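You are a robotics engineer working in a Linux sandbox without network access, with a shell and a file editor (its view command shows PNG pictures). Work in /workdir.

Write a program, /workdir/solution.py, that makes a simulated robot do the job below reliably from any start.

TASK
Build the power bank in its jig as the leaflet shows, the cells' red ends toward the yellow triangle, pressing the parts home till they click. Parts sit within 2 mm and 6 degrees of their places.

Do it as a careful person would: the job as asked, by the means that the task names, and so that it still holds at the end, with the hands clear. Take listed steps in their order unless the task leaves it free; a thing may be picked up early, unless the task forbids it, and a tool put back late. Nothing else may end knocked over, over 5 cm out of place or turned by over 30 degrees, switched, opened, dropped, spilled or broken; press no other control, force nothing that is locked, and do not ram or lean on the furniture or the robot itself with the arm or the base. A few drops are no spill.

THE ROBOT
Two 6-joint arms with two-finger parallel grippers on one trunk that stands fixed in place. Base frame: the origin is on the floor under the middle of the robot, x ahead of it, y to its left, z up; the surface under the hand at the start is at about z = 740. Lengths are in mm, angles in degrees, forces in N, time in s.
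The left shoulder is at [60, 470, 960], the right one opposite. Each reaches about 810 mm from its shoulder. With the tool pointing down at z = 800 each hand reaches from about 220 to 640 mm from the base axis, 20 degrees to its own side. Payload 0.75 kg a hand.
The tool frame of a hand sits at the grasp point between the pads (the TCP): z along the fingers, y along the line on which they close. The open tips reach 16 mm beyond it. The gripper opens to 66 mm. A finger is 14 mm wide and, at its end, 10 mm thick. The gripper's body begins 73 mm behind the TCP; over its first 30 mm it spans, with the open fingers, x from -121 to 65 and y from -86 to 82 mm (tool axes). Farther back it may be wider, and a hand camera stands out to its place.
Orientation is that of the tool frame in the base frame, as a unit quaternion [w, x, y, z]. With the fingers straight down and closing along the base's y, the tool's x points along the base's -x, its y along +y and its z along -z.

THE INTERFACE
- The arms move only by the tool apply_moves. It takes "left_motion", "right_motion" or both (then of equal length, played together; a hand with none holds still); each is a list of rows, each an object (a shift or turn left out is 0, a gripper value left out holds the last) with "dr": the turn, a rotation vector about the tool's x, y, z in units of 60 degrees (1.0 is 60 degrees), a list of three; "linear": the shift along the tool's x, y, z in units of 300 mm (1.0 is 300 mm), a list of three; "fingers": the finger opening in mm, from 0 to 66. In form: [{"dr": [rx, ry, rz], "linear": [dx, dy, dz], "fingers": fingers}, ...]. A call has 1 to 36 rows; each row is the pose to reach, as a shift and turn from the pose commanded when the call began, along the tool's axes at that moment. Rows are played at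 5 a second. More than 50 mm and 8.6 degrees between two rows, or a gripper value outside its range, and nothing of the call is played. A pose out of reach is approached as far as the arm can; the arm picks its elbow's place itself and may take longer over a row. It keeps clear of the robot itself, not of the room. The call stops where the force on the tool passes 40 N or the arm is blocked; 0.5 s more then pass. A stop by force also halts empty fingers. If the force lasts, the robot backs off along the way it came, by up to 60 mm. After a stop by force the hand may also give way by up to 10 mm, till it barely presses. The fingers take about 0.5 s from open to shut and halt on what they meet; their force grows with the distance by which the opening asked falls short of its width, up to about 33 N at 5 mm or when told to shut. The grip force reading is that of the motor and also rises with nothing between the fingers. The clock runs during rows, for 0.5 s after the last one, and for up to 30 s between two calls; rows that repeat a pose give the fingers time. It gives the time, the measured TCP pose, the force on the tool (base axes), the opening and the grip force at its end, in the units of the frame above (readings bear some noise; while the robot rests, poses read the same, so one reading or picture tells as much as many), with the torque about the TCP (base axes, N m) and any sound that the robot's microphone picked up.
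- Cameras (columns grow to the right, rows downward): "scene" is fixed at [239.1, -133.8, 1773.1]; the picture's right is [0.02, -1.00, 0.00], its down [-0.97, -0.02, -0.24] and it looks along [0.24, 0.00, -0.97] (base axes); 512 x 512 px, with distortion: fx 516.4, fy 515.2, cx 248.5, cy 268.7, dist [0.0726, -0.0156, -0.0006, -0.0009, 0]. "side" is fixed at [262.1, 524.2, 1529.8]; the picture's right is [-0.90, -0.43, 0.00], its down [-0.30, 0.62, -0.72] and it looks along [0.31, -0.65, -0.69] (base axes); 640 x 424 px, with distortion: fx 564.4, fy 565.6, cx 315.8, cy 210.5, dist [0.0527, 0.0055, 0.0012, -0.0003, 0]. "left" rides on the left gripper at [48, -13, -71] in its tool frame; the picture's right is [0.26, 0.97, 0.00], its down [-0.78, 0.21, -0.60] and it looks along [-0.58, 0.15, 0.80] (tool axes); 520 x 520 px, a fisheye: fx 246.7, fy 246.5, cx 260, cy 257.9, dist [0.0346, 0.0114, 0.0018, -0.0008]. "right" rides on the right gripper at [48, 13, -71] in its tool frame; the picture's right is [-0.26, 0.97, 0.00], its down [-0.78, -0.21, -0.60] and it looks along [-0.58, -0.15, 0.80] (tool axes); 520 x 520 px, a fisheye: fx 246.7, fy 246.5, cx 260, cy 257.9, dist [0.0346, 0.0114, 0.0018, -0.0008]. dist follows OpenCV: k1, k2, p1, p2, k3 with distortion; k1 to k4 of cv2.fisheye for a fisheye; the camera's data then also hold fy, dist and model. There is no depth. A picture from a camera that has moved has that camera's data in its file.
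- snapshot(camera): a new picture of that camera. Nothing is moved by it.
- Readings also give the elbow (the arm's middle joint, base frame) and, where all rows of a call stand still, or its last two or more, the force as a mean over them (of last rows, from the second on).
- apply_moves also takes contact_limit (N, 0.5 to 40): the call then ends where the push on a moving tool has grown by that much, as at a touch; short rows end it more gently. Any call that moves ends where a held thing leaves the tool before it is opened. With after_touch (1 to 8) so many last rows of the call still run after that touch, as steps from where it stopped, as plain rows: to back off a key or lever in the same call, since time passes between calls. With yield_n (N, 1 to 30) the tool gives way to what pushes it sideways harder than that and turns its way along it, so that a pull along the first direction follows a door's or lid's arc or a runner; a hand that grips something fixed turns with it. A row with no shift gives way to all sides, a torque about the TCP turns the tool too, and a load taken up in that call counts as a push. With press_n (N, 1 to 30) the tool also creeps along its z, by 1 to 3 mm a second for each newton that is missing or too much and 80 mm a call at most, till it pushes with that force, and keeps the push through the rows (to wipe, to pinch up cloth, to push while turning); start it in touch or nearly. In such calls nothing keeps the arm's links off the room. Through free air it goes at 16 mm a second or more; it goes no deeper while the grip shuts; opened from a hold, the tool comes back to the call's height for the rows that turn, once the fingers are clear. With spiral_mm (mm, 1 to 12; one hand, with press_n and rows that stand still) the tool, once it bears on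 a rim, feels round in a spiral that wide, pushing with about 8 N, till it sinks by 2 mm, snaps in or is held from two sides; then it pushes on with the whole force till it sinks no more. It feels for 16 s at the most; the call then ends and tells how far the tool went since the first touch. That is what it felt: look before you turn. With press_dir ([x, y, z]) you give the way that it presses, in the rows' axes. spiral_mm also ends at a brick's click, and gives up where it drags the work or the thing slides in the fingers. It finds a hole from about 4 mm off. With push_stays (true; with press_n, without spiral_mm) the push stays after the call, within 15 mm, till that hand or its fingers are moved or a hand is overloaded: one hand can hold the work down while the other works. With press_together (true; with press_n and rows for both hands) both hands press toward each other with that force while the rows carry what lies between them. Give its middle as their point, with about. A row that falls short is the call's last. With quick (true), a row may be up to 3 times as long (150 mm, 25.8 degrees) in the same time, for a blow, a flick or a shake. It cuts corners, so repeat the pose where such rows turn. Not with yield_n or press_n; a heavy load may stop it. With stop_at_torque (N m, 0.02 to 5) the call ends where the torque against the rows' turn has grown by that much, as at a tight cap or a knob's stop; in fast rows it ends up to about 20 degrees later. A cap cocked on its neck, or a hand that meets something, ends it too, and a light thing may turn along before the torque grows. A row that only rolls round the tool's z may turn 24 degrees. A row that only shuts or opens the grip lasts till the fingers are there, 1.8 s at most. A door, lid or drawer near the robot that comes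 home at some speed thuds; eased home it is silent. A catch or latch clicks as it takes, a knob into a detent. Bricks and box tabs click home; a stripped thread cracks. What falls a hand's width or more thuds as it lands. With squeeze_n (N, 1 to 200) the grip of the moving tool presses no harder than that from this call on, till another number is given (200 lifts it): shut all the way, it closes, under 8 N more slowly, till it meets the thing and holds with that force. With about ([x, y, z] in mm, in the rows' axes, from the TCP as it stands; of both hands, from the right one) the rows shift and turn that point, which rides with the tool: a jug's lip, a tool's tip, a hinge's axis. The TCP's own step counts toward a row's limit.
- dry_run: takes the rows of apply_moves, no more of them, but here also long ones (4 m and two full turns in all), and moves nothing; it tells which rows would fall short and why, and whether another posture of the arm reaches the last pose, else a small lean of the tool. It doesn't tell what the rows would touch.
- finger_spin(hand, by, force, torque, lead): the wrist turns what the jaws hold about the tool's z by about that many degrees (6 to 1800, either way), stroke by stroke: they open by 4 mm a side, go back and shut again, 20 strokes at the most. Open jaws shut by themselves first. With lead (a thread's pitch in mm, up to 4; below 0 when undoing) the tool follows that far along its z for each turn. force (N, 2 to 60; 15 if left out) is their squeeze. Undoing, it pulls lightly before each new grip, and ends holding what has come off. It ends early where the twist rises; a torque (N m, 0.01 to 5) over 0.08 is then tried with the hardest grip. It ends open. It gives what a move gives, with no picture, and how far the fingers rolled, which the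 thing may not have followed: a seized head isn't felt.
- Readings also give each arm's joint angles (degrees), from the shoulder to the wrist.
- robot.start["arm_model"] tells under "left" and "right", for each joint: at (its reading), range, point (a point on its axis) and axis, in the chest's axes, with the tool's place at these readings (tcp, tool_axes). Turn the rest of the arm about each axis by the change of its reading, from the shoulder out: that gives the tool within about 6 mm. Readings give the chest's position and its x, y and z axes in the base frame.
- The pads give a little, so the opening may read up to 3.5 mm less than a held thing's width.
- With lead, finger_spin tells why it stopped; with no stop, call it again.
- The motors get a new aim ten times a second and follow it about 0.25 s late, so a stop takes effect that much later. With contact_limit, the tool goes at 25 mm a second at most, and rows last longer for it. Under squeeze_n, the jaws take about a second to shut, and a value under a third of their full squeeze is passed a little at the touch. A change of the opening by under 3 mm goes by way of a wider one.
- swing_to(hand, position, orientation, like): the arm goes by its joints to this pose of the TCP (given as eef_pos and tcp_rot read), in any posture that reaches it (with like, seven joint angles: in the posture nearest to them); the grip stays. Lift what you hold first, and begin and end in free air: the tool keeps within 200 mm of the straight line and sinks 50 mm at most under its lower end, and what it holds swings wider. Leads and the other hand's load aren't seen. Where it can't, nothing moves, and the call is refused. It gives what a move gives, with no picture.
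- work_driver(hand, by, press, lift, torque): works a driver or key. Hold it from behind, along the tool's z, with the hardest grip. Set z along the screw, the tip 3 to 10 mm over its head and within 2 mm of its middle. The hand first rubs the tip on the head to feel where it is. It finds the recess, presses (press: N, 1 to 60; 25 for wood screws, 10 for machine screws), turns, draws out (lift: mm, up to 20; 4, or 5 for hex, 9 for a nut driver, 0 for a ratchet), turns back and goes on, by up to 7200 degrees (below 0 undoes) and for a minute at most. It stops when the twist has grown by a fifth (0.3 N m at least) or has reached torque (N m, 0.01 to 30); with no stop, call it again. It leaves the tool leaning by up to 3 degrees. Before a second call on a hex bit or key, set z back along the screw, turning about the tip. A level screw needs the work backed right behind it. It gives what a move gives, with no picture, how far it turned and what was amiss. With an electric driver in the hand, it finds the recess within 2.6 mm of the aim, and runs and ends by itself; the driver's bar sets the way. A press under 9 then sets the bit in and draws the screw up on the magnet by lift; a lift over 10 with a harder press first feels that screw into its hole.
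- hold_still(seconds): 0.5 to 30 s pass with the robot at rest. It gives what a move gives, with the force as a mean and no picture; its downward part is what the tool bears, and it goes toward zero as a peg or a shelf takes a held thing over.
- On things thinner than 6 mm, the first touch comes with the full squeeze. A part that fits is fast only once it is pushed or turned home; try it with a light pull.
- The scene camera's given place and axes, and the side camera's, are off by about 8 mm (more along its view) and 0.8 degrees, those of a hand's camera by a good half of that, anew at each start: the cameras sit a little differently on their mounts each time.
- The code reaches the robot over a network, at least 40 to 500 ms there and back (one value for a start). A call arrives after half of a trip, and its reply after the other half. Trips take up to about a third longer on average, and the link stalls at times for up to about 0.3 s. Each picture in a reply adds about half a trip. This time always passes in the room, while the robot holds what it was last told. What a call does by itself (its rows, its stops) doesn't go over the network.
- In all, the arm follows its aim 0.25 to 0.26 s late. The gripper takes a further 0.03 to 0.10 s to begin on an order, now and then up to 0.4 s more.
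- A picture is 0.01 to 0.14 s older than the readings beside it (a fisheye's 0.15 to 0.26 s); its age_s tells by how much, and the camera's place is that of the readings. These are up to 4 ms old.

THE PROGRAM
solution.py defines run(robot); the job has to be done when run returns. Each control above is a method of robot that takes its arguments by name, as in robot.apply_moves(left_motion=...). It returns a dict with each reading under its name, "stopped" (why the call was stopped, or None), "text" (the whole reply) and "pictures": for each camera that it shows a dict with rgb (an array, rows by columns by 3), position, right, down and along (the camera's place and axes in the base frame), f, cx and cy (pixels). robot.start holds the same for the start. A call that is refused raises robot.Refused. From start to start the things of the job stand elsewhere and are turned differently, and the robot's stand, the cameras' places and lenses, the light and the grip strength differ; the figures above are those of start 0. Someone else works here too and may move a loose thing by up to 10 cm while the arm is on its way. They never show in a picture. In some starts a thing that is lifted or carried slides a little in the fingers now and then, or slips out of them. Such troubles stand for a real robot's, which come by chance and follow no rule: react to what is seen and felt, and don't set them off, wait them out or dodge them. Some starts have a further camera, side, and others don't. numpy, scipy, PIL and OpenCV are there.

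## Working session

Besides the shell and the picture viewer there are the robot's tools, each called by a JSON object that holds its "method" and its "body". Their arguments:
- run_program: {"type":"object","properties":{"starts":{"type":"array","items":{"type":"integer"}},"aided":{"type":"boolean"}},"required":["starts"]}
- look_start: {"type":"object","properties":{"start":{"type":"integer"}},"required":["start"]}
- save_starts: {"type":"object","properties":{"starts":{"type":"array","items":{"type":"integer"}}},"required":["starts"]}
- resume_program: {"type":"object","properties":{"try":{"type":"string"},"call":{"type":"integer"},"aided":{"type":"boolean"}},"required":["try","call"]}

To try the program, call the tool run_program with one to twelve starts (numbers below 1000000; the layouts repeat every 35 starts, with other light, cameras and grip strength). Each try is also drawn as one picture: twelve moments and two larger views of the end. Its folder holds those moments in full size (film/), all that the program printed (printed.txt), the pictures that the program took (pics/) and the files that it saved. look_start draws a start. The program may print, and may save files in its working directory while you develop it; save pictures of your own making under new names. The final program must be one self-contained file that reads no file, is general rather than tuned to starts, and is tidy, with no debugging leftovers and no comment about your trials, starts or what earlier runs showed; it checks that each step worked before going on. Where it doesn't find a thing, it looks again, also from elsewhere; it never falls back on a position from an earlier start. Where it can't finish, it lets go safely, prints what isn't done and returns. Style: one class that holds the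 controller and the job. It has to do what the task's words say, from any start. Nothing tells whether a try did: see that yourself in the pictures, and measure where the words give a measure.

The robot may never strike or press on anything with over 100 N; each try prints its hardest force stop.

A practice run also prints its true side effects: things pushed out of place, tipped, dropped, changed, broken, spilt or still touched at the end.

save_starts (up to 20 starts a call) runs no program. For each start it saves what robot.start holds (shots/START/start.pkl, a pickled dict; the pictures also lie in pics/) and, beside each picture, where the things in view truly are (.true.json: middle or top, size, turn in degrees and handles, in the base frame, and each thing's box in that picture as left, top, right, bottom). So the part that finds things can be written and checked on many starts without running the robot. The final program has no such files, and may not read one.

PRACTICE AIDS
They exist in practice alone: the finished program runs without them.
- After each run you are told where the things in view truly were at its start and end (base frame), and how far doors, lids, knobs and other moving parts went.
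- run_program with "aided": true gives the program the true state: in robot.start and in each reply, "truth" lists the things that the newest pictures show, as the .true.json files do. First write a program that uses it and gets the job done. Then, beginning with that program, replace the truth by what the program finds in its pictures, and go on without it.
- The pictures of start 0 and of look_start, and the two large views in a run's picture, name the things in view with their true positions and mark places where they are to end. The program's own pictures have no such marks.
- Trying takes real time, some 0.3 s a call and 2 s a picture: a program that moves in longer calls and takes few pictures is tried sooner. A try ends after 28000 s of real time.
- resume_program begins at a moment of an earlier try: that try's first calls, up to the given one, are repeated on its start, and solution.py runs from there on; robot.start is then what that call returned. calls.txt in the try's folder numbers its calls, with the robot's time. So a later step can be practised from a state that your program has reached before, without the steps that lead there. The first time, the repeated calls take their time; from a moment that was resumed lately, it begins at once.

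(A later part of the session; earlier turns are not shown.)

```bash
cd /workdir; ls; wc -l src/*; grep -nE "CHAOS|FAILED|RECOVER|drag|turning|DARING" runs/041_start1/log.txt | cut -c1-220 | head -80
```

```text
__pycache__
an1.py
an2.py
an27.py
an27b.py
an29.py
an3.py
an30.py
an31.py
an32.py
an4.py
an_trk.py
build.sh
ed.py
ev1.py
ev2.py
ev3.py
ev4.py
ev5.py
ev6.py
ev7.py
ev8.py
fm.py
fv.py
lg
lib
mc1.py
mc2.py
meas.pkl
meas.py
mk1.py
pics
plantest.py
py
runs
scratch
sfm.py
shots
sol_chaos.py
sol_full_040.py
sol_trace.py
sol_wig.py
solution.py
src
src_old1
src_old2
src_old3
src_old4
src_old5
src_old6
src_old7
start0
t1.py
t10.py
t11.py
t2.py
t20.py
t21.py
t22.py
t3.py
t30.py
t31.py
t32.py
t33.py
t4.py
t40.py
t41.py
t42.py
t43.py
t44.py
t45.py
t46.py
t47.py
t48.py
t49.py
t5.py
t50.py
t51.py
t52.py
t6.py
t7.py
t8.py
t9.py
tab.py
tab2.py
tools_montage.py
v
    85 src/a_head.py
    61 src/b_solids.py
    88 src/c_models.py
   257 src/d_vision.py
    76 src/e_arms.py
   231 src/f_grips.py
   202 src/g_search.py
   303 src/h_control.py
   356 src/i_sight.py
   209 src/j_plan.py
   411 src/k_job.py
   123 src/l_run.py
  2402 total
31: 141   472 CHAOS drop lower shell t0.25 (395.8 -10.5 779.1 h5.0 up1.00)
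32: 142   473 RECOVER chaos
37: 177   590 RECOVER the lower shell is not to be found
93: 273   864 CHAOS drop cell t0.34 (437.3 -113.1 789.1 h76.8 up1.00)
94: 274   866 RECOVER chaos
185: 441  1333 CHAOS drop charge board t0.83 (375.5 37.5 791.8 h17.7 up1.00)
186: 442  1335 RECOVER chaos
191: 458  1378  plan charge board None DARING 0.1s
192: 458  1378  drag 65.2 right [  5.93 -19.1    0.  ] [389.8    1.16 766.55] lean 0 1.2s
193: 458  1378  turning 1.6944444444444524
201: 481  1452  plan charge board None DARING 0.1s
202: 481  1452  drag 67.1 left [20.   -0.06  0.  ] [293.86  -3.77 761.03] lean 0 1.5s
203: 481  1452  turning 4.8410544875985275
216: 523  1588  plan charge board None DARING 0.1s
217: 523  1588  drag 65.6 right [20.   -0.33  0.  ] [300.4  -77.77 766.  ] lean 0 1.4s
218: 523  1588  turning 5.988763045696332
229: 577  1766  plan charge board None DARING 0.1s
230: 577  1766  drag 87.8 right [-0.29 20.    0.  ] [ 602.63 -514.28  766.  ] lean 0 2.9s
231: 577  1766  turning inf
237: 595  1825  plan charge board None DARING 0.1s
238: 595  1825  drag 88.9 right [-0.24 20.    0.  ] [ 602.43 -508.07  766.01] lean 0 3.2s
239: 595  1825  turning inf
245: 612  1886  plan charge board None DARING 0.1s
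246: 612  1886  drag 90.4 right [-0.27 20.    0.  ] [ 602.54 -500.81  766.01] lean 0 3.2s
247: 612  1886  turning inf
253: 629  1943  plan charge board None DARING 0.1s
254: 629  1943  drag 89.0 right [-0.28 20.    0.  ] [ 602.22 -491.7   766.  ] lean 0 3.5s
255: 629  1943  turning inf
261: 645  1996  plan charge board None DARING 0.1s
262: 645  1996  drag 91.0 right [-0.29 20.    0.  ] [ 602.54 -484.61  766.01] lean 0 3.4s
263: 645  1996  turning inf
269: 663  2060  plan charge board None DARING 0.1s
270: 663  2060  drag 91.1 right [-0.23 20.    0.  ] [ 602.51 -475.53  766.01] lean 0 3.5s
271: 663  2060  turning inf
277: 682  2126  plan charge board None DARING 0.1s
278: 682  2126  drag 90.9 right [-0.32 20.    0.  ] [ 602.3  -468.18  766.01] lean 0 4.1s
279: 682  2126  turning inf
285: 701  2192  plan charge board None DARING 0.1s
286: 701  2192  drag 90.2 right [-0.23 20.    0.  ] [ 602.3  -455.31  766.  ] lean 0 3.9s
287: 701  2192  turning inf
293: 718  2251  plan charge board None DARING 0.1s
294: 718  2251  drag 91.9 right [-0.32 20.    0.  ] [ 602.52 -463.01  766.  ] lean 0 3.8s
295: 718  2251  turning inf
301: 734  2306  plan charge board None DARING 0.1s
302: 734  2306  drag 91.8 right [-0.3 20.   0. ] [ 602.18 -454.92  766.  ] lean 0 4.0s
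303: 734  2306  turning inf
309: 754  2375  plan charge board None DARING 0.1s
310: 754  2375  drag 92.5 right [-0.27 20.    0.  ] [ 602.28 -445.52  765.99] lean 0 3.9s
311: 754  2375  turning inf
317: 775  2445  plan charge board None DARING 0.1s
318: 775  2445  drag 94.0 right [13.97 14.31  0.  ] [ 603.02 -461.95  766.  ] lean 0 5.6s
319: 775  2445  turning inf
328: 805  2552  plan charge board None DARING 0.1s
329: 805  2552  drag 81.7 right [-14.36  13.92   0.  ] [ 573.3  -391.26  766.  ] lean 0 3.0s
330: 805  2552  turning 5.982521723257792
338: 817  2597 RECOVER the fingers missed the charge board
345: 844  2686  plan charge board None DARING 0.2s
346: 844  2686  drag 84.5 right [-14.37  13.91   0.  ] [ 582.85 -391.18  766.  ] lean 0 7.0s
347: 844  2686  turning 6.75597123331603
355: 856  2745 RECOVER the fingers missed the charge board
358: 864  2766  plan charge board None DARING 0.2s
359: 864  2766  drag 85.1 right [-14.35  13.93   0.  ] [ 582.22 -391.07  766.  ] lean 0 7.1s
360: 864  2766  turning 8.6467040977154
366: 877  2824 RECOVER the fingers do not get around the charge board
370: 888  2856  plan charge board None DARING 0.2s
371: 888  2856  drag 86.0 right [-14.31  13.97   0.  ] [ 582.81 -390.96  766.  ] lean 0 7.9s
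372: 888  2856  turning 8.921447639844015
380: 901  2919 RECOVER the fingers missed the charge board
383: 908  2936  plan charge board None DARING 0.2s
384: 908  2936  drag 87.0 right [-14.35  13.93   0.  ] [ 582.82 -391.2   766.01] lean 0 8.4s
385: 908  2936  turning 12.0646325313605
393: 919  2990 RECOVER the fingers missed the charge board
397: 929  3015  plan charge board None DARING 0.1s
398: 929  3015  drag 86.9 right [-14.41  13.87   0.  ] [ 569.21 -391.01  766.01] lean 0 4.4s
399: 929  3015  turning 14.151291673059625
407: 942  3068 RECOVER the fingers missed the charge board
413: 968  3152  plan charge board None DARING 0.1s
414: 968  3152  drag 87.0 right [-14.41  13.87   0.  ] [ 555.74 -391.31  766.  ] lean 0 4.7s
415: 968  3152  turning inf
424: 999  3259  plan charge board None DARING 0.1s
```

```bash
cd /workdir; cat src/k_job.py src/l_run.py
```

```text
    # ---------------------------------------------------------------- handling

    def refit(self, part, views, sigma, search=0.0):
        """Corrects a part's pose by pictures; tells how well it matches them."""
        found = fit(views, [body(part.model, part.pose)], self.scenery(part), shift(*part.pose[:3, 3]), sigma, search,
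                    (8, 5, 3, 2) if search else (5, 3, 2))
        if found.score > POOR_MATCH:
            part.pose = found.motion @ part.pose
        return found.score

    def track(self, part, views, sigma, search=0.0):
        """Makes sure that a loose part lies about where it is thought to."""
        part.last_seen = part.pose
        for view in views:
            self.aim_view(view)
        score = self.refit(part, views, sigma, search)
        leniency = min(0.05 * self.step.mishaps, 0.2)
        moved = score < POOR_MATCH - leniency
        if score < SURE_MATCH and not moved:
            found = self.locate(part, views, part.pose)
            moved = found.score > score + 0.2 + leniency and not same_room(part.model, found.pose, part.pose)
        if moved:
            self.lose(part)
            raise Mishap(f"the {part.name} is not where it was")
        if part.model is CELL:
            part.pose = red_end_first(views, part.pose)

    def has_dropped(self, arm):
        return arm.held and arm.gap < max(arm.held.grip.width - 3.5, 0.8)

    def refit_held(self, arm, view, leant_on=False):
        """Corrects the place of a part in the fingers; tells whether it has slid far from its grip.

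        A part that has been leant on may have pivoted between the pads.
        """
        part, tool = arm.held, self.hand(arm)
        if self.has_dropped(arm):
            raise Mishap(f"the {part.name} has slipped out")
        group, others, handle = [body(part.model, part.pose)], self.scenery(part), tool @ shift(*part.grip.touch)
        best = fit([view], group, others, handle, spread(0.7, 0.2, 0.5, 0.4, 1.5, 0.6), 0, (5, 3, 2))
        if leant_on:
            steps, sigma, margin = [np.eye(6)[4] * 3 / part.model.high.max()], spread(0.7, 0.2, 0.5, 0.4, 10, 0.6), 0.05
        else:
            steps, sigma, margin = np.diag(spread(4, 0, 3, 0, 10, 0))[[0, 2, 4]], spread(6, 0.4, 4, 1.5, 15, 3), 0.12
        if leant_on or best.score < SURE_MATCH:
            trials = [fit([view], group, others, handle, sigma, 0, (7, 4, 3, 2), step * times)
                      for step, times in product(steps, (1, -1, 2, -2))]
            other = max(trials, key=lambda trial: (trial.score - 0.3) * trial.count)
            best = other if other.score > best.score + margin else best
        if best.score > POOR_MATCH:
            part.pose = best.motion @ part.pose
            part.in_hand = inverse(tool) @ part.pose
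        slide = untwist(shift(*-part.grip.touch) @ part.in_hand @ part.grip.pose @ shift(*part.grip.touch))
        slid = np.linalg.norm(slide[:3]) > 3 or np.linalg.norm(slide[3:]) > 7 * DEG
        if slid:
            part.grip = Record(**dict(vars(part.grip), pose=inverse(part.in_hand)))
        return slid

    def seat_of(self, part):
        """Where a part belongs."""
        shell = self.parts[0]
        if part is shell or not shell.done:
            return self.jig.pose @ shift(z=BED) @ part.seat
        return shell.pose @ inverse(shell.seat) @ part.seat

    def refit_assembly(self, view, point):
        """Corrects the pose of the jig, as seen near a point, and that of what is built so far in it."""
        built = [part for part in self.parts if part.done]
        for things, sigma in (([self.jig] + built, spread(1, 1, 1, 0.3, 0.3, 0.3)),
                              (built, spread(0.2, 0.2, 0.01, 0.01, 0.01, 0.1))):
            if things:
                group, others = [body(thing.model, thing.pose) for thing in things], self.scenery(*things)
                found = fit([view], group, others, shift(*point), sigma, 0, (4, 3, 2), rigid=things is not built)
                for thing in things:
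                    thing.pose = found.motion @ thing.pose if found.score > POOR_MATCH else thing.pose

    def ground_error(self, arm, tool):
        """Feels with the open fingers, if there is room, how much higher than expected the ground under a pose is."""
        relief = relief_of(self.scenery())
        depths = finger_overlap(relief, tool, arm.gap)
        landed, errors = shift(z=depths[0]) @ tool, [np.inf, np.inf]
        cramped = np.ptp(depths) > 0.3 or hand_overlap(relief, landed) > 0
        if cramped or depths[0] < -16 or not self.reaches(arm, shift(z=-9) @ landed):
            return 0.0
        with suppress(Mishap):
            for depth in (-1, 1.5, 4, 6.5, 9):
                self.move(arm, shift(z=-depth) @ landed, stride=1.5, free=False)
                errors.append(-finger_overlap(relief, self.hand(arm), arm.gap)[0])
                if errors[-1] + depth > 2.5 and errors[-2 if errors[-1] < 2 else -3] - errors[-1] < 0.8:
                    return errors[-1] + 0.2 if errors[-1] < 6 else 0.0
        return 0.0

    def close_on(self, part, hold):
        """Brings the fingers around a part and shuts them; does nothing more if the part has moved."""
        arm, grip = hold.arm, hold.grip
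        twin, planned, views = inverse(part.pose) @ hold.pose, part.pose, []
        self.take_turn(arm)
        for height, gap, sigma, search in ((40, max(hold.gap, 50), spread(4, 4, 0.5, 2, 2, 5), 6),
                                           (14, hold.gap, spread(1.5, 1.5, 0.4, 1, 1, 2), 0)):
            self.travel(arm, shift(z=height) @ part.pose @ twin @ grip.pose, gap)
            views.append(self.look(arm))
            part.pose = self.grounded(part, part.pose)
            self.track(part, views, keeping_level(part.pose, sigma), search)
            twin = min(part.kind.twins @ twin, key=lambda one: np.abs((part.pose @ one - hold.pose)[:3, :3]).sum())
            moved = max(apart(part.kind, part.pose, planned)) > 7
            if moved or not self.reaches(arm, shift(z=14) @ part.pose @ twin @ grip.pose):
                return False
        if lies_level(part.pose) and TIP - grip.touch[2] < 3:
            error = self.ground_error(arm, part.pose @ twin @ grip.pose)
            if abs(error) > 0.3:
                part.pose = self.grounded(part, part.pose, error)
                self.refit(part, views, spread(2, 2, 0.2, 0.2, 0.2, 1), 3)
        part.pose = part.pose @ twin
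        self.step.tried.append((arm, part.pose @ grip.pose))
        self.step.misses += 1
        miss = self.settle(arm, part.pose @ grip.pose, grip.touch, 0.7)
        if np.linalg.norm(miss) > 3 or miss[2] > max(TIP - grip.touch[2], 1.5):
            self.lose(part)
            raise Mishap(f"the fingers do not get around the {part.name}")
        self.set_gap(arm, 0, squeeze_n=part.kind.squeeze)
        return True

    def let_be(self, part, hold):
        """Gives up a part that the fingers have not got hold of."""
        self.set_gap(hold.arm, hold.gap)
        self.lose(part)
        raise Mishap(f"the fingers missed the {part.name}")

    def pick(self, part, hold):
        """Takes a part and lifts it; tells whether it is held as planned."""
        arm, grip = hold.arm, hold.grip
        if not self.close_on(part, hold):
            return False
        if abs(arm.gap - grip.width + 0.8) > 2.5 or arm.gap < 0.8:
            self.let_be(part, hold)
        self.step.misses, contact = 0, shift(*grip.touch)
        slip = untwist(inverse(self.hand(arm) @ contact) @ part.pose @ grip.pose @ contact) * (1, 0, 1, 0, 1, 0)
        arm.held, part.grip, part.home = part, grip, part.home if self.lies_on_jig(part) else part.pose
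        part.in_hand = contact @ twist(slip) @ inverse(grip.pose @ contact)
        self.move(arm, shift(z=25) @ self.hand(arm), stride=6)
        return not self.refit_held(arm, self.look(arm))

    def release(self, arm, gap):
        """Opens the fingers a little, draws them up and opens them wide."""
        if arm.held:
            arm.held.pose, arm.held = self.hand(arm) @ arm.held.in_hand, None
        self.set_gap(arm, gap)
        self.move(arm, shift(z=28) @ self.hand(arm), stride=5)
        self.set_gap(arm, 60)

    def set_down(self, part, hold):
        arm, tilted = hold.arm, abs(part.pose[2, 2] - hold.place[2, 2]) > 0.5
        self.travel(arm, shift(z=14) @ hold.pose @ inverse(part.in_hand))
        if self.refit_held(arm, self.look(arm)):
            return
        goal = hold.pose @ inverse(part.in_hand)
        self.move(arm, shift(z=5) @ goal, stride=2)
        self.move(arm, shift(z=-1.2) @ goal, stride=1, free=False)
        if self.miss(arm, goal, hold.grip.touch)[2] > 1:
            self.move(arm, shift(z=-3) @ goal, stride=1, free=False)
        if self.miss(arm, goal, hold.grip.touch)[2] > 5:
            self.step.tried.append((arm, goal))
            raise Mishap(f"the {part.name} cannot be set down")
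        self.release(arm, hold.gap)
        part.pose = shift(*(part.pose - hold.pose)[:2, 3]) @ hold.place
        if tilted:
            self.lose(part)
        else:
            self.track(part, [self.look(arm)], spread(3, 3, 0.5, 0.2, 0.2, 5), 5)

    def work_in(self, arm, goal, low):
        """Takes a held part past the rim of its seat and down to a height; goal gives the tool's pose for a height."""
        part = arm.held
        rim, foot = part.kind.rim, apply(part.in_hand, (0, 0, part.model.low[2]))
        self.move(arm, goal(rim + 11), stride=3)
        path = self.line(arm, arm.joints, self.solve(arm, goal(rim + 2.5)), 1.2)
        self.glide(arm, path + self.line(arm, path[-1], self.solve(arm, goal(rim - 2)), 0.8), free=False, holds=1)
        height = rim
        for attempt in range(4):
            self.wiggle(arm, goal(height - 2), foot, 2 * part.model.high.max(), 2 * attempt + self.step.mishaps)
            if not self.clicked and self.miss(arm, goal(height), foot)[2] < -2.2:
                self.move(arm, goal(low - 0.8), stride=0.8, free=False)
            height = self.miss(arm, goal(0), foot)[2]
            if self.clicked or height < low + 2:
                break

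    def lower_over(self, arm, goal):
        """Lowers the upper shell over the panels in one move, in circles too small to lever them out."""
        part, tries = arm.held, self.step.mishaps
        rim, foot = part.kind.rim, apply(part.in_hand, (0, 0, part.model.low[2]))
        nudge = shift(*(self.step.nudge * self.jig.pose[:3, 0]))
        self.move(arm, nudge @ goal(rim + 11), stride=3)
        approach = self.line(arm, arm.joints, self.solve(arm, nudge @ goal(rim + 2.5)), 1.2)
        path = np.array([self.solve(arm, nudge @ goal(height)) for height in np.linspace(rim + 2.3, rim - 5, 30)])
        radii = min(1.2 + 0.06 * tries, 1.7) * np.interp(np.arange(30), (0, 3, 25, 29), (0, 1, 1, 0))
        path += self.wrist_turns(arm, path[0], foot, circles(radii, 2 * part.model.high[0], 2.4 * tries))
        self.glide(arm, approach + list(path), free=False)

    def is_caught(self, arm, low):
        """Whether an end of a held part rests on its seat's rim; the upper shell's aim shifts toward its high end."""
        part, view = arm.held, self.look(arm)
        self.refit_held(arm, view, leant_on=True)
        self.refit_assembly(view, self.seat_of(part)[:3, 3])
        if part.model is UPPER_SHELL and abs(part.pose[2, 0]) > 0.02:
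            self.step.nudge = np.clip(self.step.nudge + 0.5 * np.sign(part.pose[2, 0]), -1, 1)
        return apart(part.kind, part.pose, self.seat_of(part))[1] > max(part.kind.rim - 1.5, low + 1.5)

    def turn_over(self, part):
        """Takes a part that does not click to be the other way round, if that cannot be seen."""
        alike = part.kind.alike
        if alike is not None:
            part.pose = part.last_seen = part.pose @ alike
            part.doubtful = True
        if alike is not None and self.holder(part):
            part.in_hand, part.grip = part.in_hand @ alike, in_stances([alike], [part.grip])[0]

    def insert(self, part, hold):
        """Puts a held part into its seat. One that may be the wrong way round is pushed home before it is let go."""
        arm, sort, touch, cover = hold.arm, part.kind, hold.grip.touch, part.model is UPPER_SHELL
        twin, low = inverse(self.seat_of(part)) @ hold.pose, max(hold.rise, sort.rest)
        foot = apply(self.seat_of(part), skin(part.model.corners, 2))
        entry = sort.rim or max(overlap(relief_of(self.scenery(part))[1:2], foot)[0] + 1.5, low, sort.rest + 3)

        def goal(height):
            return shift(z=height) @ self.seat_of(part) @ twin @ inverse(part.in_hand)

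        for height in (entry + 15, entry + (7 if sort.rim else 3)):
            self.travel(arm, goal(height))
            view = self.look(arm)
            if self.refit_held(arm, view):
                return
            self.refit_assembly(view, self.seat_of(part)[:3, 3])
        if not cover or self.step.mishaps > 6:
            self.step.tried.append((arm, goal(0)))
        if cover:
            self.lower_over(arm, goal)
            blocked = self.is_caught(arm, low) or self.loose > 0
        elif sort.rim:
            self.work_in(arm, goal, low)
            blocked = not self.clicked and self.is_caught(arm, low)
        else:
            self.settle(arm, goal(entry), touch, 0.45)
            if not self.clicked:
                self.move(arm, goal(low - 0.8), stride=0.8, free=False)
            blocked = self.miss(arm, goal(low), touch)[2] > 3.5
        uncertain = part.doubtful and sort.alike is not None and self.step.refusals < 4
        on_trial = uncertain and not blocked and hold.rise < 2.5
        if on_trial:
            self.bear_down(arm, goal(0), touch, min(sort.force, 16))
        if (blocked or on_trial) and not self.clicked:
            self.move(arm, goal(entry + 10), stride=1.5)
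            self.step.refusals += on_trial
            if on_trial and self.step.refusals % 2 == 0:
                self.turn_over(part)
            raise Mishap(f"the {part.name} does not go in")
        self.release(arm, hold.gap)
        if not self.clicked:
            view = self.look(arm)
            self.refit_assembly(view, self.seat_of(part)[:3, 3])
            part.pose = shift(z=sort.rest) @ self.seat_of(part)
            self.track(part, [view], spread(1, 1, 1.5, 1, 1, 2))

    def drag_free(self, part, drag):
        """Drags or rolls a part under the fingertips."""
        arm, planned = drag.arm, part.pose
        self.take_turn(arm)
        self.travel(arm, shift(z=25) @ drag.pose, 50)
        self.track(part, [self.look(arm)], spread(4, 4, 0.5, 0.2, 0.2, 4), 6)
        drag.pose = shift(*(part.pose - planned)[:3, 3]) @ drag.pose
        self.step.tried.append((arm, drag.pose))
        self.lose(part)
        self.reach_down(drag, -2.5)
        self.move(arm, shift(*(drag.course - 2.5 * UP)) @ drag.pose, stride=1.5, free=False)
        part.last_seen = shift(*drag.course / 2) @ part.last_seen
        self.release(arm, 0)

    def turn_free(self, part, hold):
        """Shuts the fingers askew on a part, which turns it, and puts it on free ground."""
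        arm = hold.arm
        if self.close_on(part, hold):
            if arm.gap < 2:
                self.let_be(part, hold)
            arm.held, part.grip, part.home = part, Record(**dict(vars(hold.grip), width=arm.gap)), None
            part.in_hand = inverse(self.hand(arm)) @ spun(part.pose, hold.skew)
            self.move(arm, shift(z=25) @ self.hand(arm), stride=6)
            self.put_aside(arm)

    def dislodge(self, part):
        """Moves a part that cannot be taken as it lies; a way to do so costs more each time it is tried."""
        step, drag, hold = self.step, self.best_drag(part), self.turning_hold(part)
        if hold.cost + 40 * step.turns < drag.cost + 40 * step.drags:
            step.turns += 1
            self.turn_free(part, hold)
        elif np.isfinite(drag.cost):
            step.drags += 1
            self.drag_free(part, drag)
        elif part.kind.press and step.searches % 2 and apart(part.kind, part.pose, self.seat_of(part))[0] < 10:
            step.searches += 1
            self.press_home(part)
        else:
            step.searches += 1
            self.lose(part)
            raise Mishap(f"the {part.name} lies where the hands cannot take it")

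    def carry(self, part):
        """Makes the next move with a part: to its seat, to a better spot, or only so that it can be taken."""
        for self.step.daring in (False, True):
            holds = self.plan(part)
            if holds:
                break
        if self.holder(part) and not holds:
            self.put_aside(self.holder(part))
        elif not holds or self.step.misses > 2 and not self.holder(part):
            self.step.misses = -1
            self.dislodge(part)
        elif self.holder(part) or self.pick(part, holds[0]):
            (self.insert if holds[1].seating else self.set_down)(part, holds[1])

    def put_aside(self, arm):
        """Lowers a held part where it was taken, or onto free ground, or else where it is, and lets it go."""
        part = arm.held
        relief = relief_of(self.scenery(part))
        part.pose = self.hand(arm) @ part.in_hand
        spots = [part.home] * (part.home is not None) + self.free_spots(part, relief, FLAT[:1])
        for spot in spots + [part.pose]:
            pose = shift(*(spot - part.pose)[:2, 3]) @ spun(part.pose, heading(spot) - heading(part.pose))
            pose = shift(z=overlap(relief[:1], apply(pose, surface(part.model, 2)))[0]) @ pose
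            tool = pose @ inverse(part.in_hand)
            tool = shift(z=max(finger_overlap(relief, tool, arm.gap)[1], hand_overlap(relief, tool), 0)) @ tool
            if np.isfinite(self.strain(arm, tool)):
                self.travel(arm, shift(z=10) @ tool)
                self.move(arm, tool, stride=2, free=False)
                break
        self.release(arm, min(arm.gap + 8, 66))
        self.lose(part)

    def reach_down(self, touch, height, offset=(0, 0)):
        """Brings shut fingers straight down to a height over the pose of a touch, and an offset beside it."""
        self.take_turn(touch.arm)
        self.travel(touch.arm, shift(*offset, height + 15) @ touch.pose, 0)
        self.settle(touch.arm, shift(*offset, height + 5) @ touch.pose, touch.touch, 0.8)
        self.move(touch.arm, shift(*offset, height) @ touch.pose, stride=1, free=False)

    def press(self, part):
        """Presses on a part that lies in its seat till it clicks; tells how high above the seat it is left.

        A delicate part is met by the fingers' edge, on a line near the middle of the charge board.
        A part that stands too high is wiggled, except for the upper shell, which would lever the panels out.
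        """
        sort, seat, point = part.kind, self.seat_of(part), part.kind.press
        ways = [way for yaw in (0, 45, 90, 135) for way in grips(0, yaw, point, 0, 20 * sort.delicate, 1)]
        ways += grips(0, 90, point, 0, 0, 1, (8, 16, 24, 32)) * sort.delicate
        touch = self.fingertip(ways, seat, self.relief_around(part))
        if np.isinf(touch.cost):
            raise Mishap(f"the {part.name} cannot be pressed")
        arm, height = touch.arm, np.clip(apply(part.pose - seat, point)[2], sort.rest, 12)
        offset = np.clip(apply(part.pose - seat, point)[:2], -2, 2)
        self.step.tried.append((arm, touch.pose))
        if not part.done:
            self.lose(part)
        self.reach_down(touch, height - 1, offset if np.linalg.norm(offset) > 1 and not sort.delicate else (0, 0))
        if height < sort.rest + 3:
            self.bear_down(arm, touch.pose, touch.touch, sort.force)
        height = self.miss(arm, touch.pose, touch.touch)[2]
        if not self.clicked and height > sort.rest + 1.5 and part.model is not UPPER_SHELL:
            self.wiggle(arm, shift(z=height - 0.3) @ touch.pose, touch.touch, 60, self.step.presses)
            stuck = self.miss(arm, touch.pose, touch.touch)[2] > height - 1.5
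            self.bear_down(arm, touch.pose, touch.touch, sort.force / (2 if stuck and sort.rim else 1))
            height = self.miss(arm, touch.pose, touch.touch)[2]
        self.move(arm, shift(z=28) @ touch.pose, stride=5)
        return height

    def press_home(self, part):
        """Presses a part; one that has sunk a long way is home even if no click was heard."""
        self.step.presses += 1
        if -3 < self.press(part) < part.kind.rest - 5 and not self.clicked:
            self.clicks, self.step.clicked = self.clicks + 1, True

    def lift_a_little(self, part):
        """Lifts a part by a few mm in its seat and lets it go again."""
        hold = self.easiest_hold(part, part.pose, self.relief_around(part))
        if np.isinf(hold.cost):
            raise Mishap(f"the {part.name} cannot be taken in its seat")
        arm, touch, grip = hold.arm, hold.grip.touch, inverse(part.pose) @ hold.pose @ hold.grip.pose
        self.take_turn(arm)
        self.travel(arm, shift(z=14) @ part.pose @ grip, hold.gap)
        self.refit_assembly(self.look(arm), part.pose[:3, 3])
        self.settle(arm, part.pose @ grip, touch, 0.5)
        self.set_gap(arm, 0, squeeze_n=10)
        tool = self.hand(arm)
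        for height in (2.5, 4, 5.5, 7):
            if self.miss(arm, tool, touch)[2] < 2.5:
                self.move(arm, shift(z=height) @ tool, stride=0.8, free=False)
        self.release(arm, hold.gap)

    def mend(self):
        """Makes the parts that have popped out click in again; under the upper shell, only that can be pressed."""
        step, built = self.step, {part.name: part for part in self.parts if part.done}
        for lifted, pressed in [(None, "upper shell")] if "upper shell" in built else REMEDIES:
            if self.loose > 0 and pressed in built and (lifted is None or lifted in built):
                self.step = new_step()
                try:
                    if lifted:
                        self.lift_a_little(built[lifted])
                    if not self.clicked:
                        self.press(built[pressed])
                except Mishap:
                    self.recover()
        self.step = step
        self.given_up += max(self.loose, 0)

    # ----------------------------------------------------------------- the job

    def recover(self):
        """Draws the hands up after a mishap, without what they have lost or what has clicked home."""
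        for arm in self.arms:
            if self.has_dropped(arm) or arm.held and self.clicked:
                arm.held.pose = self.hand(arm) @ arm.held.in_hand
                self.lose(arm.held)
                arm.held.doubtful, arm.held = arm.held.model is BUTTON, None
                with suppress(Mishap):
                    self.set_gap(arm, min(arm.gap + 5, 66))
            if not arm.parked:
                with suppress(Mishap):
                    self.play(arm, [joint_angles(arm.shoulder, self.above(arm, arm.command))])
                self.synchronise(arm)

    def lies_on_jig(self, part):
        return (np.abs(apply(inverse(self.jig.pose), part.pose[:3, 3])) < JIG.high + 5)[:2].all()

    def lies_in_seat(self, part):
        """Whether a part lies near enough to its seat to be pressed home, or in it if it needs no pressing."""
        near = np.less(apart(part.kind, part.pose, self.seat_of(part)), part.kind.leeway).all()
        return near and not self.holder(part)

    def needs_mending(self):
        """Whether a part has popped out, once the indicator is there to press the charge board by."""
        return self.loose > 0 and any(part.done and part.model is INDICATOR for part in self.parts)

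    def make_way(self, part):
        """Gets the part of this step out of the way of those that have popped out, and then mends them."""
        if self.holder(part):
            self.put_aside(self.holder(part))
        elif part.model is UPPER_SHELL and self.lies_on_jig(part):
            holds = self.plan(part)
            if not holds:
                raise Mishap(f"the {part.name} cannot be taken off")
            self.pick(part, holds[0])
        else:
            self.mend()

    def advance(self, part):
        """Does the next thing that a part needs; tells whether it is built in."""
        if part.pose is None:
            self.find(part)
        if self.needs_mending():
            self.make_way(part)
        elif not self.lies_in_seat(part):
            self.step.presses = 0
            self.carry(part)
        elif not part.kind.press:
            return True
        elif self.step.presses < 3:
            self.press_home(part)
        else:
            self.turn_over(part)
            self.carry(part)
            self.step.presses = 0
        return False

    def build_in(self, part):
        """Brings a part to its seat and presses it home, whatever happens on the way."""
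        self.step, checked, trouble = new_step(), 0, "it does not go home"
        self.choose_among_equals(part)
        for _ in range(40):
            try:
                if self.step.mishaps >= checked + 2 and not self.holder(part):
                    checked = self.step.mishaps
                    self.take_stock()
                if self.advance(part):
                    part.pose = self.bedded(part)
                    return
            except Mishap as mishap:
                self.step.mishaps, trouble = self.step.mishaps + 1, mishap
                self.recover()
            if self.clicked and not self.holder(part):
                part.pose = self.seat_of(part)
                return
            if self.step.searches > 4:
                break
        raise Mishap(f"the {part.name} is not built in: {trouble}")

    def bedded(self, shell):
        """The pose of the lower shell, taken to lie flat in the jig."""
        seat = self.seat_of(shell)
        return seat @ twist(untwist(inverse(seat) @ shell.pose) * (1, 1, 0, 0, 0, 1))

    def finish(self):
        """Lets go of whatever is held and takes the hands away."""
        self.recover()
        for arm in self.arms:
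            with suppress(Mishap):
                if arm.held:
                    self.put_aside(arm)
            with suppress(Mishap):
                self.park(arm)

    def persist(self, action):
        """Does something, up to three times if it goes wrong."""
        for _ in range(2):
            with suppress(Mishap):
                return action()
            self.recover()
        return action()

    def run(self):
        try:
            self.persist(self.prepare)
            self.persist(self.take_stock)
            for part in self.parts:
                self.build_in(part)
                part.done = True
                if self.needs_mending():
                    self.mend()
        except (Mishap, self.robot.Refused) as mishap:
            print(f"Stopped: {mishap}.")
        self.finish()
        missing = [part.name for part in self.parts if not part.done]
        missing += ["a part that has popped out of its catch"] * self.given_up
        print("Not built in: " + ", ".join(missing) + "." if missing else "The power bank is built.")


def run(robot):
    PowerBankBuilder(robot).run()
```

```bash
cd /workdir; sed -n 176,236p runs/041_start1/log.txt | cut -c1-200; grep -nE "FAILED" runs/041_start*/log.txt | cut -c1-200
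```

```text
 425  1281  plan charge board right w40 g0.0 take 4.0 lean 24 gap 56 leave 13.7 lean 24 rise 6.6 SEAT  0.3s
 430  1297   refit charge board 0.42 268 [ 0.26 -0.41  0.03  0.01 -0.   -0.03] (529.7 -50.2 755.6 h0.8 up1.00)  #69
 430  1297   locate charge board at [530. -50.] 0.42 m34 (529.7 -50.3 755.6 h0.8 up1.00)  #70 3.3s
 432  1302   refit charge board 0.38 582 [-0.44 -0.29  0.09  0.   -0.01 -0.15] (529.2 -50.5 755.6 h0.6 up1.00)  #71
 432  1302   locate charge board at [529. -51.] 0.38 m51 (529.3 -50.6 756.0 h0.7 up1.00)  #72 3.8s
 434  1313   ground 1.63 calls 2
 434  1313   refit charge board 0.38 586 [ 0.34 -0.07 -0.04 -0.01 -0.02  0.12] (529.6 -50.6 757.1 h0.7 up1.00)  #73
 437  1324   settle 3 [ 0.03  0.19 -0.57]
 440  1328   held (0.47) 0.46 353 gap 39.7 [ 0.03 -0.11  0.35 -0.1   1.48  0.  ]  (528.4 -50.6 774.9 h0.9 up1.00)  #74
 441  1333 CHAOS drop charge board t0.83 (375.5 37.5 791.8 h17.7 up1.00)
 442  1335 RECOVER chaos
 449  1348   locate charge board at [376.  38.] 0.52 m-1 (385.8 14.5 747.2 h-163.5 up-1.00)  #75 3.6s
 452  1360 overview scene
 458  1378   locate charge board at [391.  -4.] 0.76 m85 (389.8 1.2 747.9 h-163.4 up-0.98)  #76 3.7s
 458  1378  plan charge board None  0.1s
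 458  1378  plan charge board None DARING 0.1s
 458  1378  drag 65.2 right [  5.93 -19.1    0.  ] [389.8    1.16 766.55] lean 0 1.2s
 458  1378  turning 1.6944444444444524
 464  1404   refit charge board 0.78 75 [-0.25 -0.33 -0.2  -0.19 -0.5  -0.11] (389.6 0.8 747.7 h-163.5 up-0.98)  #77
 466  1407   refit charge board 0.77 166 [-0.1   0.22 -0.23 -0.01 -0.08  0.05] (389.4 1.0 747.5 h-163.5 up-0.98)  #78
 468  1415   settle 2 [-0.04  0.09 -0.14]
 470  1420  put_aside
 473  1432   release (299.3 -2.9 751.4 h89.9 up-0.97) seat (349.9 57.1 769.6 h0.9 up1.00) gap 20.6 [-0.1  3.2  5.1]
 481  1452   locate charge board at [299.  -3.] 0.83 m104 (293.9 -3.8 741.2 h89.8 up-1.00)  #79 3.5s
 481  1452  plan charge board None  0.1s
 481  1452  plan charge board None DARING 0.1s
 481  1452  drag 67.1 left [20.   -0.06  0.  ] [293.86  -3.77 761.03] lean 0 1.5s
 481  1452  turning 4.8410544875985275
 486  1475   refit charge board 0.82 112 [-1.13  0.61  0.2   0.01 -0.06 -0.21] (292.7 -3.2 742.7 h89.6 up-1.00)  #80
 488  1478   refit charge board 0.73 248 [-0.08  0.02  0.36  0.   -0.13 -0.12] (292.5 -3.2 742.9 h89.5 up-1.00)  #81
 492  1487   ground -1.07 calls 4
 492  1487   refit charge board 0.72 243 [ 0.1  -0.03 -0.03  0.01 -0.06 -0.08] (292.6 -3.2 741.5 h89.4 up-1.00)  #82
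 494  1495   settle 2 [ 0.79  0.11 -0.7 ]
 496  1499  put_aside
 498  1507   release (300.9 -81.1 758.3 h89.9 up-1.00) seat (349.9 57.0 769.6 h0.9 up1.00) gap 3.4 [-8.2 -9.9 17.1]
 507  1529   locate charge board at [301. -81.] 0.48 m27 (300.4 -77.8 745.5 h-90.9 up-1.00)  #83 4.4s
 511  1546 overview scene
 517  1566   locate charge board at [280. -78.] 0.36 m16 (298.1 -80.4 750.1 h84.7 up-0.99)  #84 4.9s
 523  1588   locate charge board at [ 572. -381.] 0.47 m19 (581.8 -392.5 744.6 h-89.2 up-1.00)  #85 3.6s
 523  1588  plan charge board None  0.1s
 523  1588  plan charge board None DARING 0.1s
 523  1588  drag 65.6 right [20.   -0.33  0.  ] [300.4  -77.77 766.  ] lean 0 1.4s
 523  1588  turning 5.988763045696332
 526  1601   refit charge board 0.47 111 [ 0.06 -0.75 -0.28 -0.05  0.01  0.3 ] (300.5 -78.5 747.2 h-90.6 up-1.00)  #86
 526  1601   locate charge board at [300. -79.] 0.52 m27 (300.3 -77.6 745.2 h-91.0 up-1.00)  #87 3.0s
 529  1613   settle 2 [ 0.22 -0.2   0.77]
 539  1638   locate charge board at [310. -79.] 0.35 m14 (309.3 -78.5 745.9 h-88.6 up-1.00)  #88 3.4s
 543  1653 overview scene
 549  1673   locate charge board at [286. -77.] 0.23 m-11 (309.5 -81.1 745.3 h-91.1 up-1.00)  #89 4.1s
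 555  1695   locate charge board at [334. -77.] 0.34 m10 (309.7 -80.5 746.0 h-90.2 up-1.00)  #90 3.0s
 568  1736   locate charge board at [ 240. -489.] 0.08 m-42 (215.8 -466.4 742.5 h-82.8 up-1.00)  #91 3.1s
 577  1766   locate charge board at [ 602. -488.] 0.61 m29 (593.1 -514.4 744.9 h-179.2 up-1.00)  #92 3.4s
 577  1766  plan charge board None  0.1s
 577  1766  plan charge board None DARING 0.1s
 577  1766  drag 87.8 right [-0.29 20.    0.  ] [ 602.63 -514.28  766.  ] lean 0 2.9s
 577  1766  turning inf
 580  1780   refit charge board 0.64 82 [-0.29 -2.07  0.    0.    0.01  0.08] (592.8 -516.5 747.5 h-179.1 up-1.00)  #93
 580  1780   locate charge board at [ 593. -516.] 0.63 m31 (592.8 -515.9 747.6 h-179.1 up-1.00)  #94 3.3s
 584  1796   settle 3 [-0.04  0.27  0.69]
 595  1825   locate charge board at [ 593. -506.] 0.61 m38 (592.9 -508.2 745.1 h-179.3 up-1.00)  #95 3.6s
 595  1825  plan charge board None  0.1s
runs/041_start1/log.txt:587:1383  4524 FAILED the charge board is not built in: the right arm was stopped: stopped in row 6 (right hand): the held thing left the tool; the commanded pose is now the me
runs/041_start1/log.txt:735:1654  5337 FAILED the indicator is not built in: the indicator lies where the hands cannot take it
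runs/041_start5/log.txt:598:1276  3469 FAILED the upper shell is not built in: the upper shell cannot be set down
```

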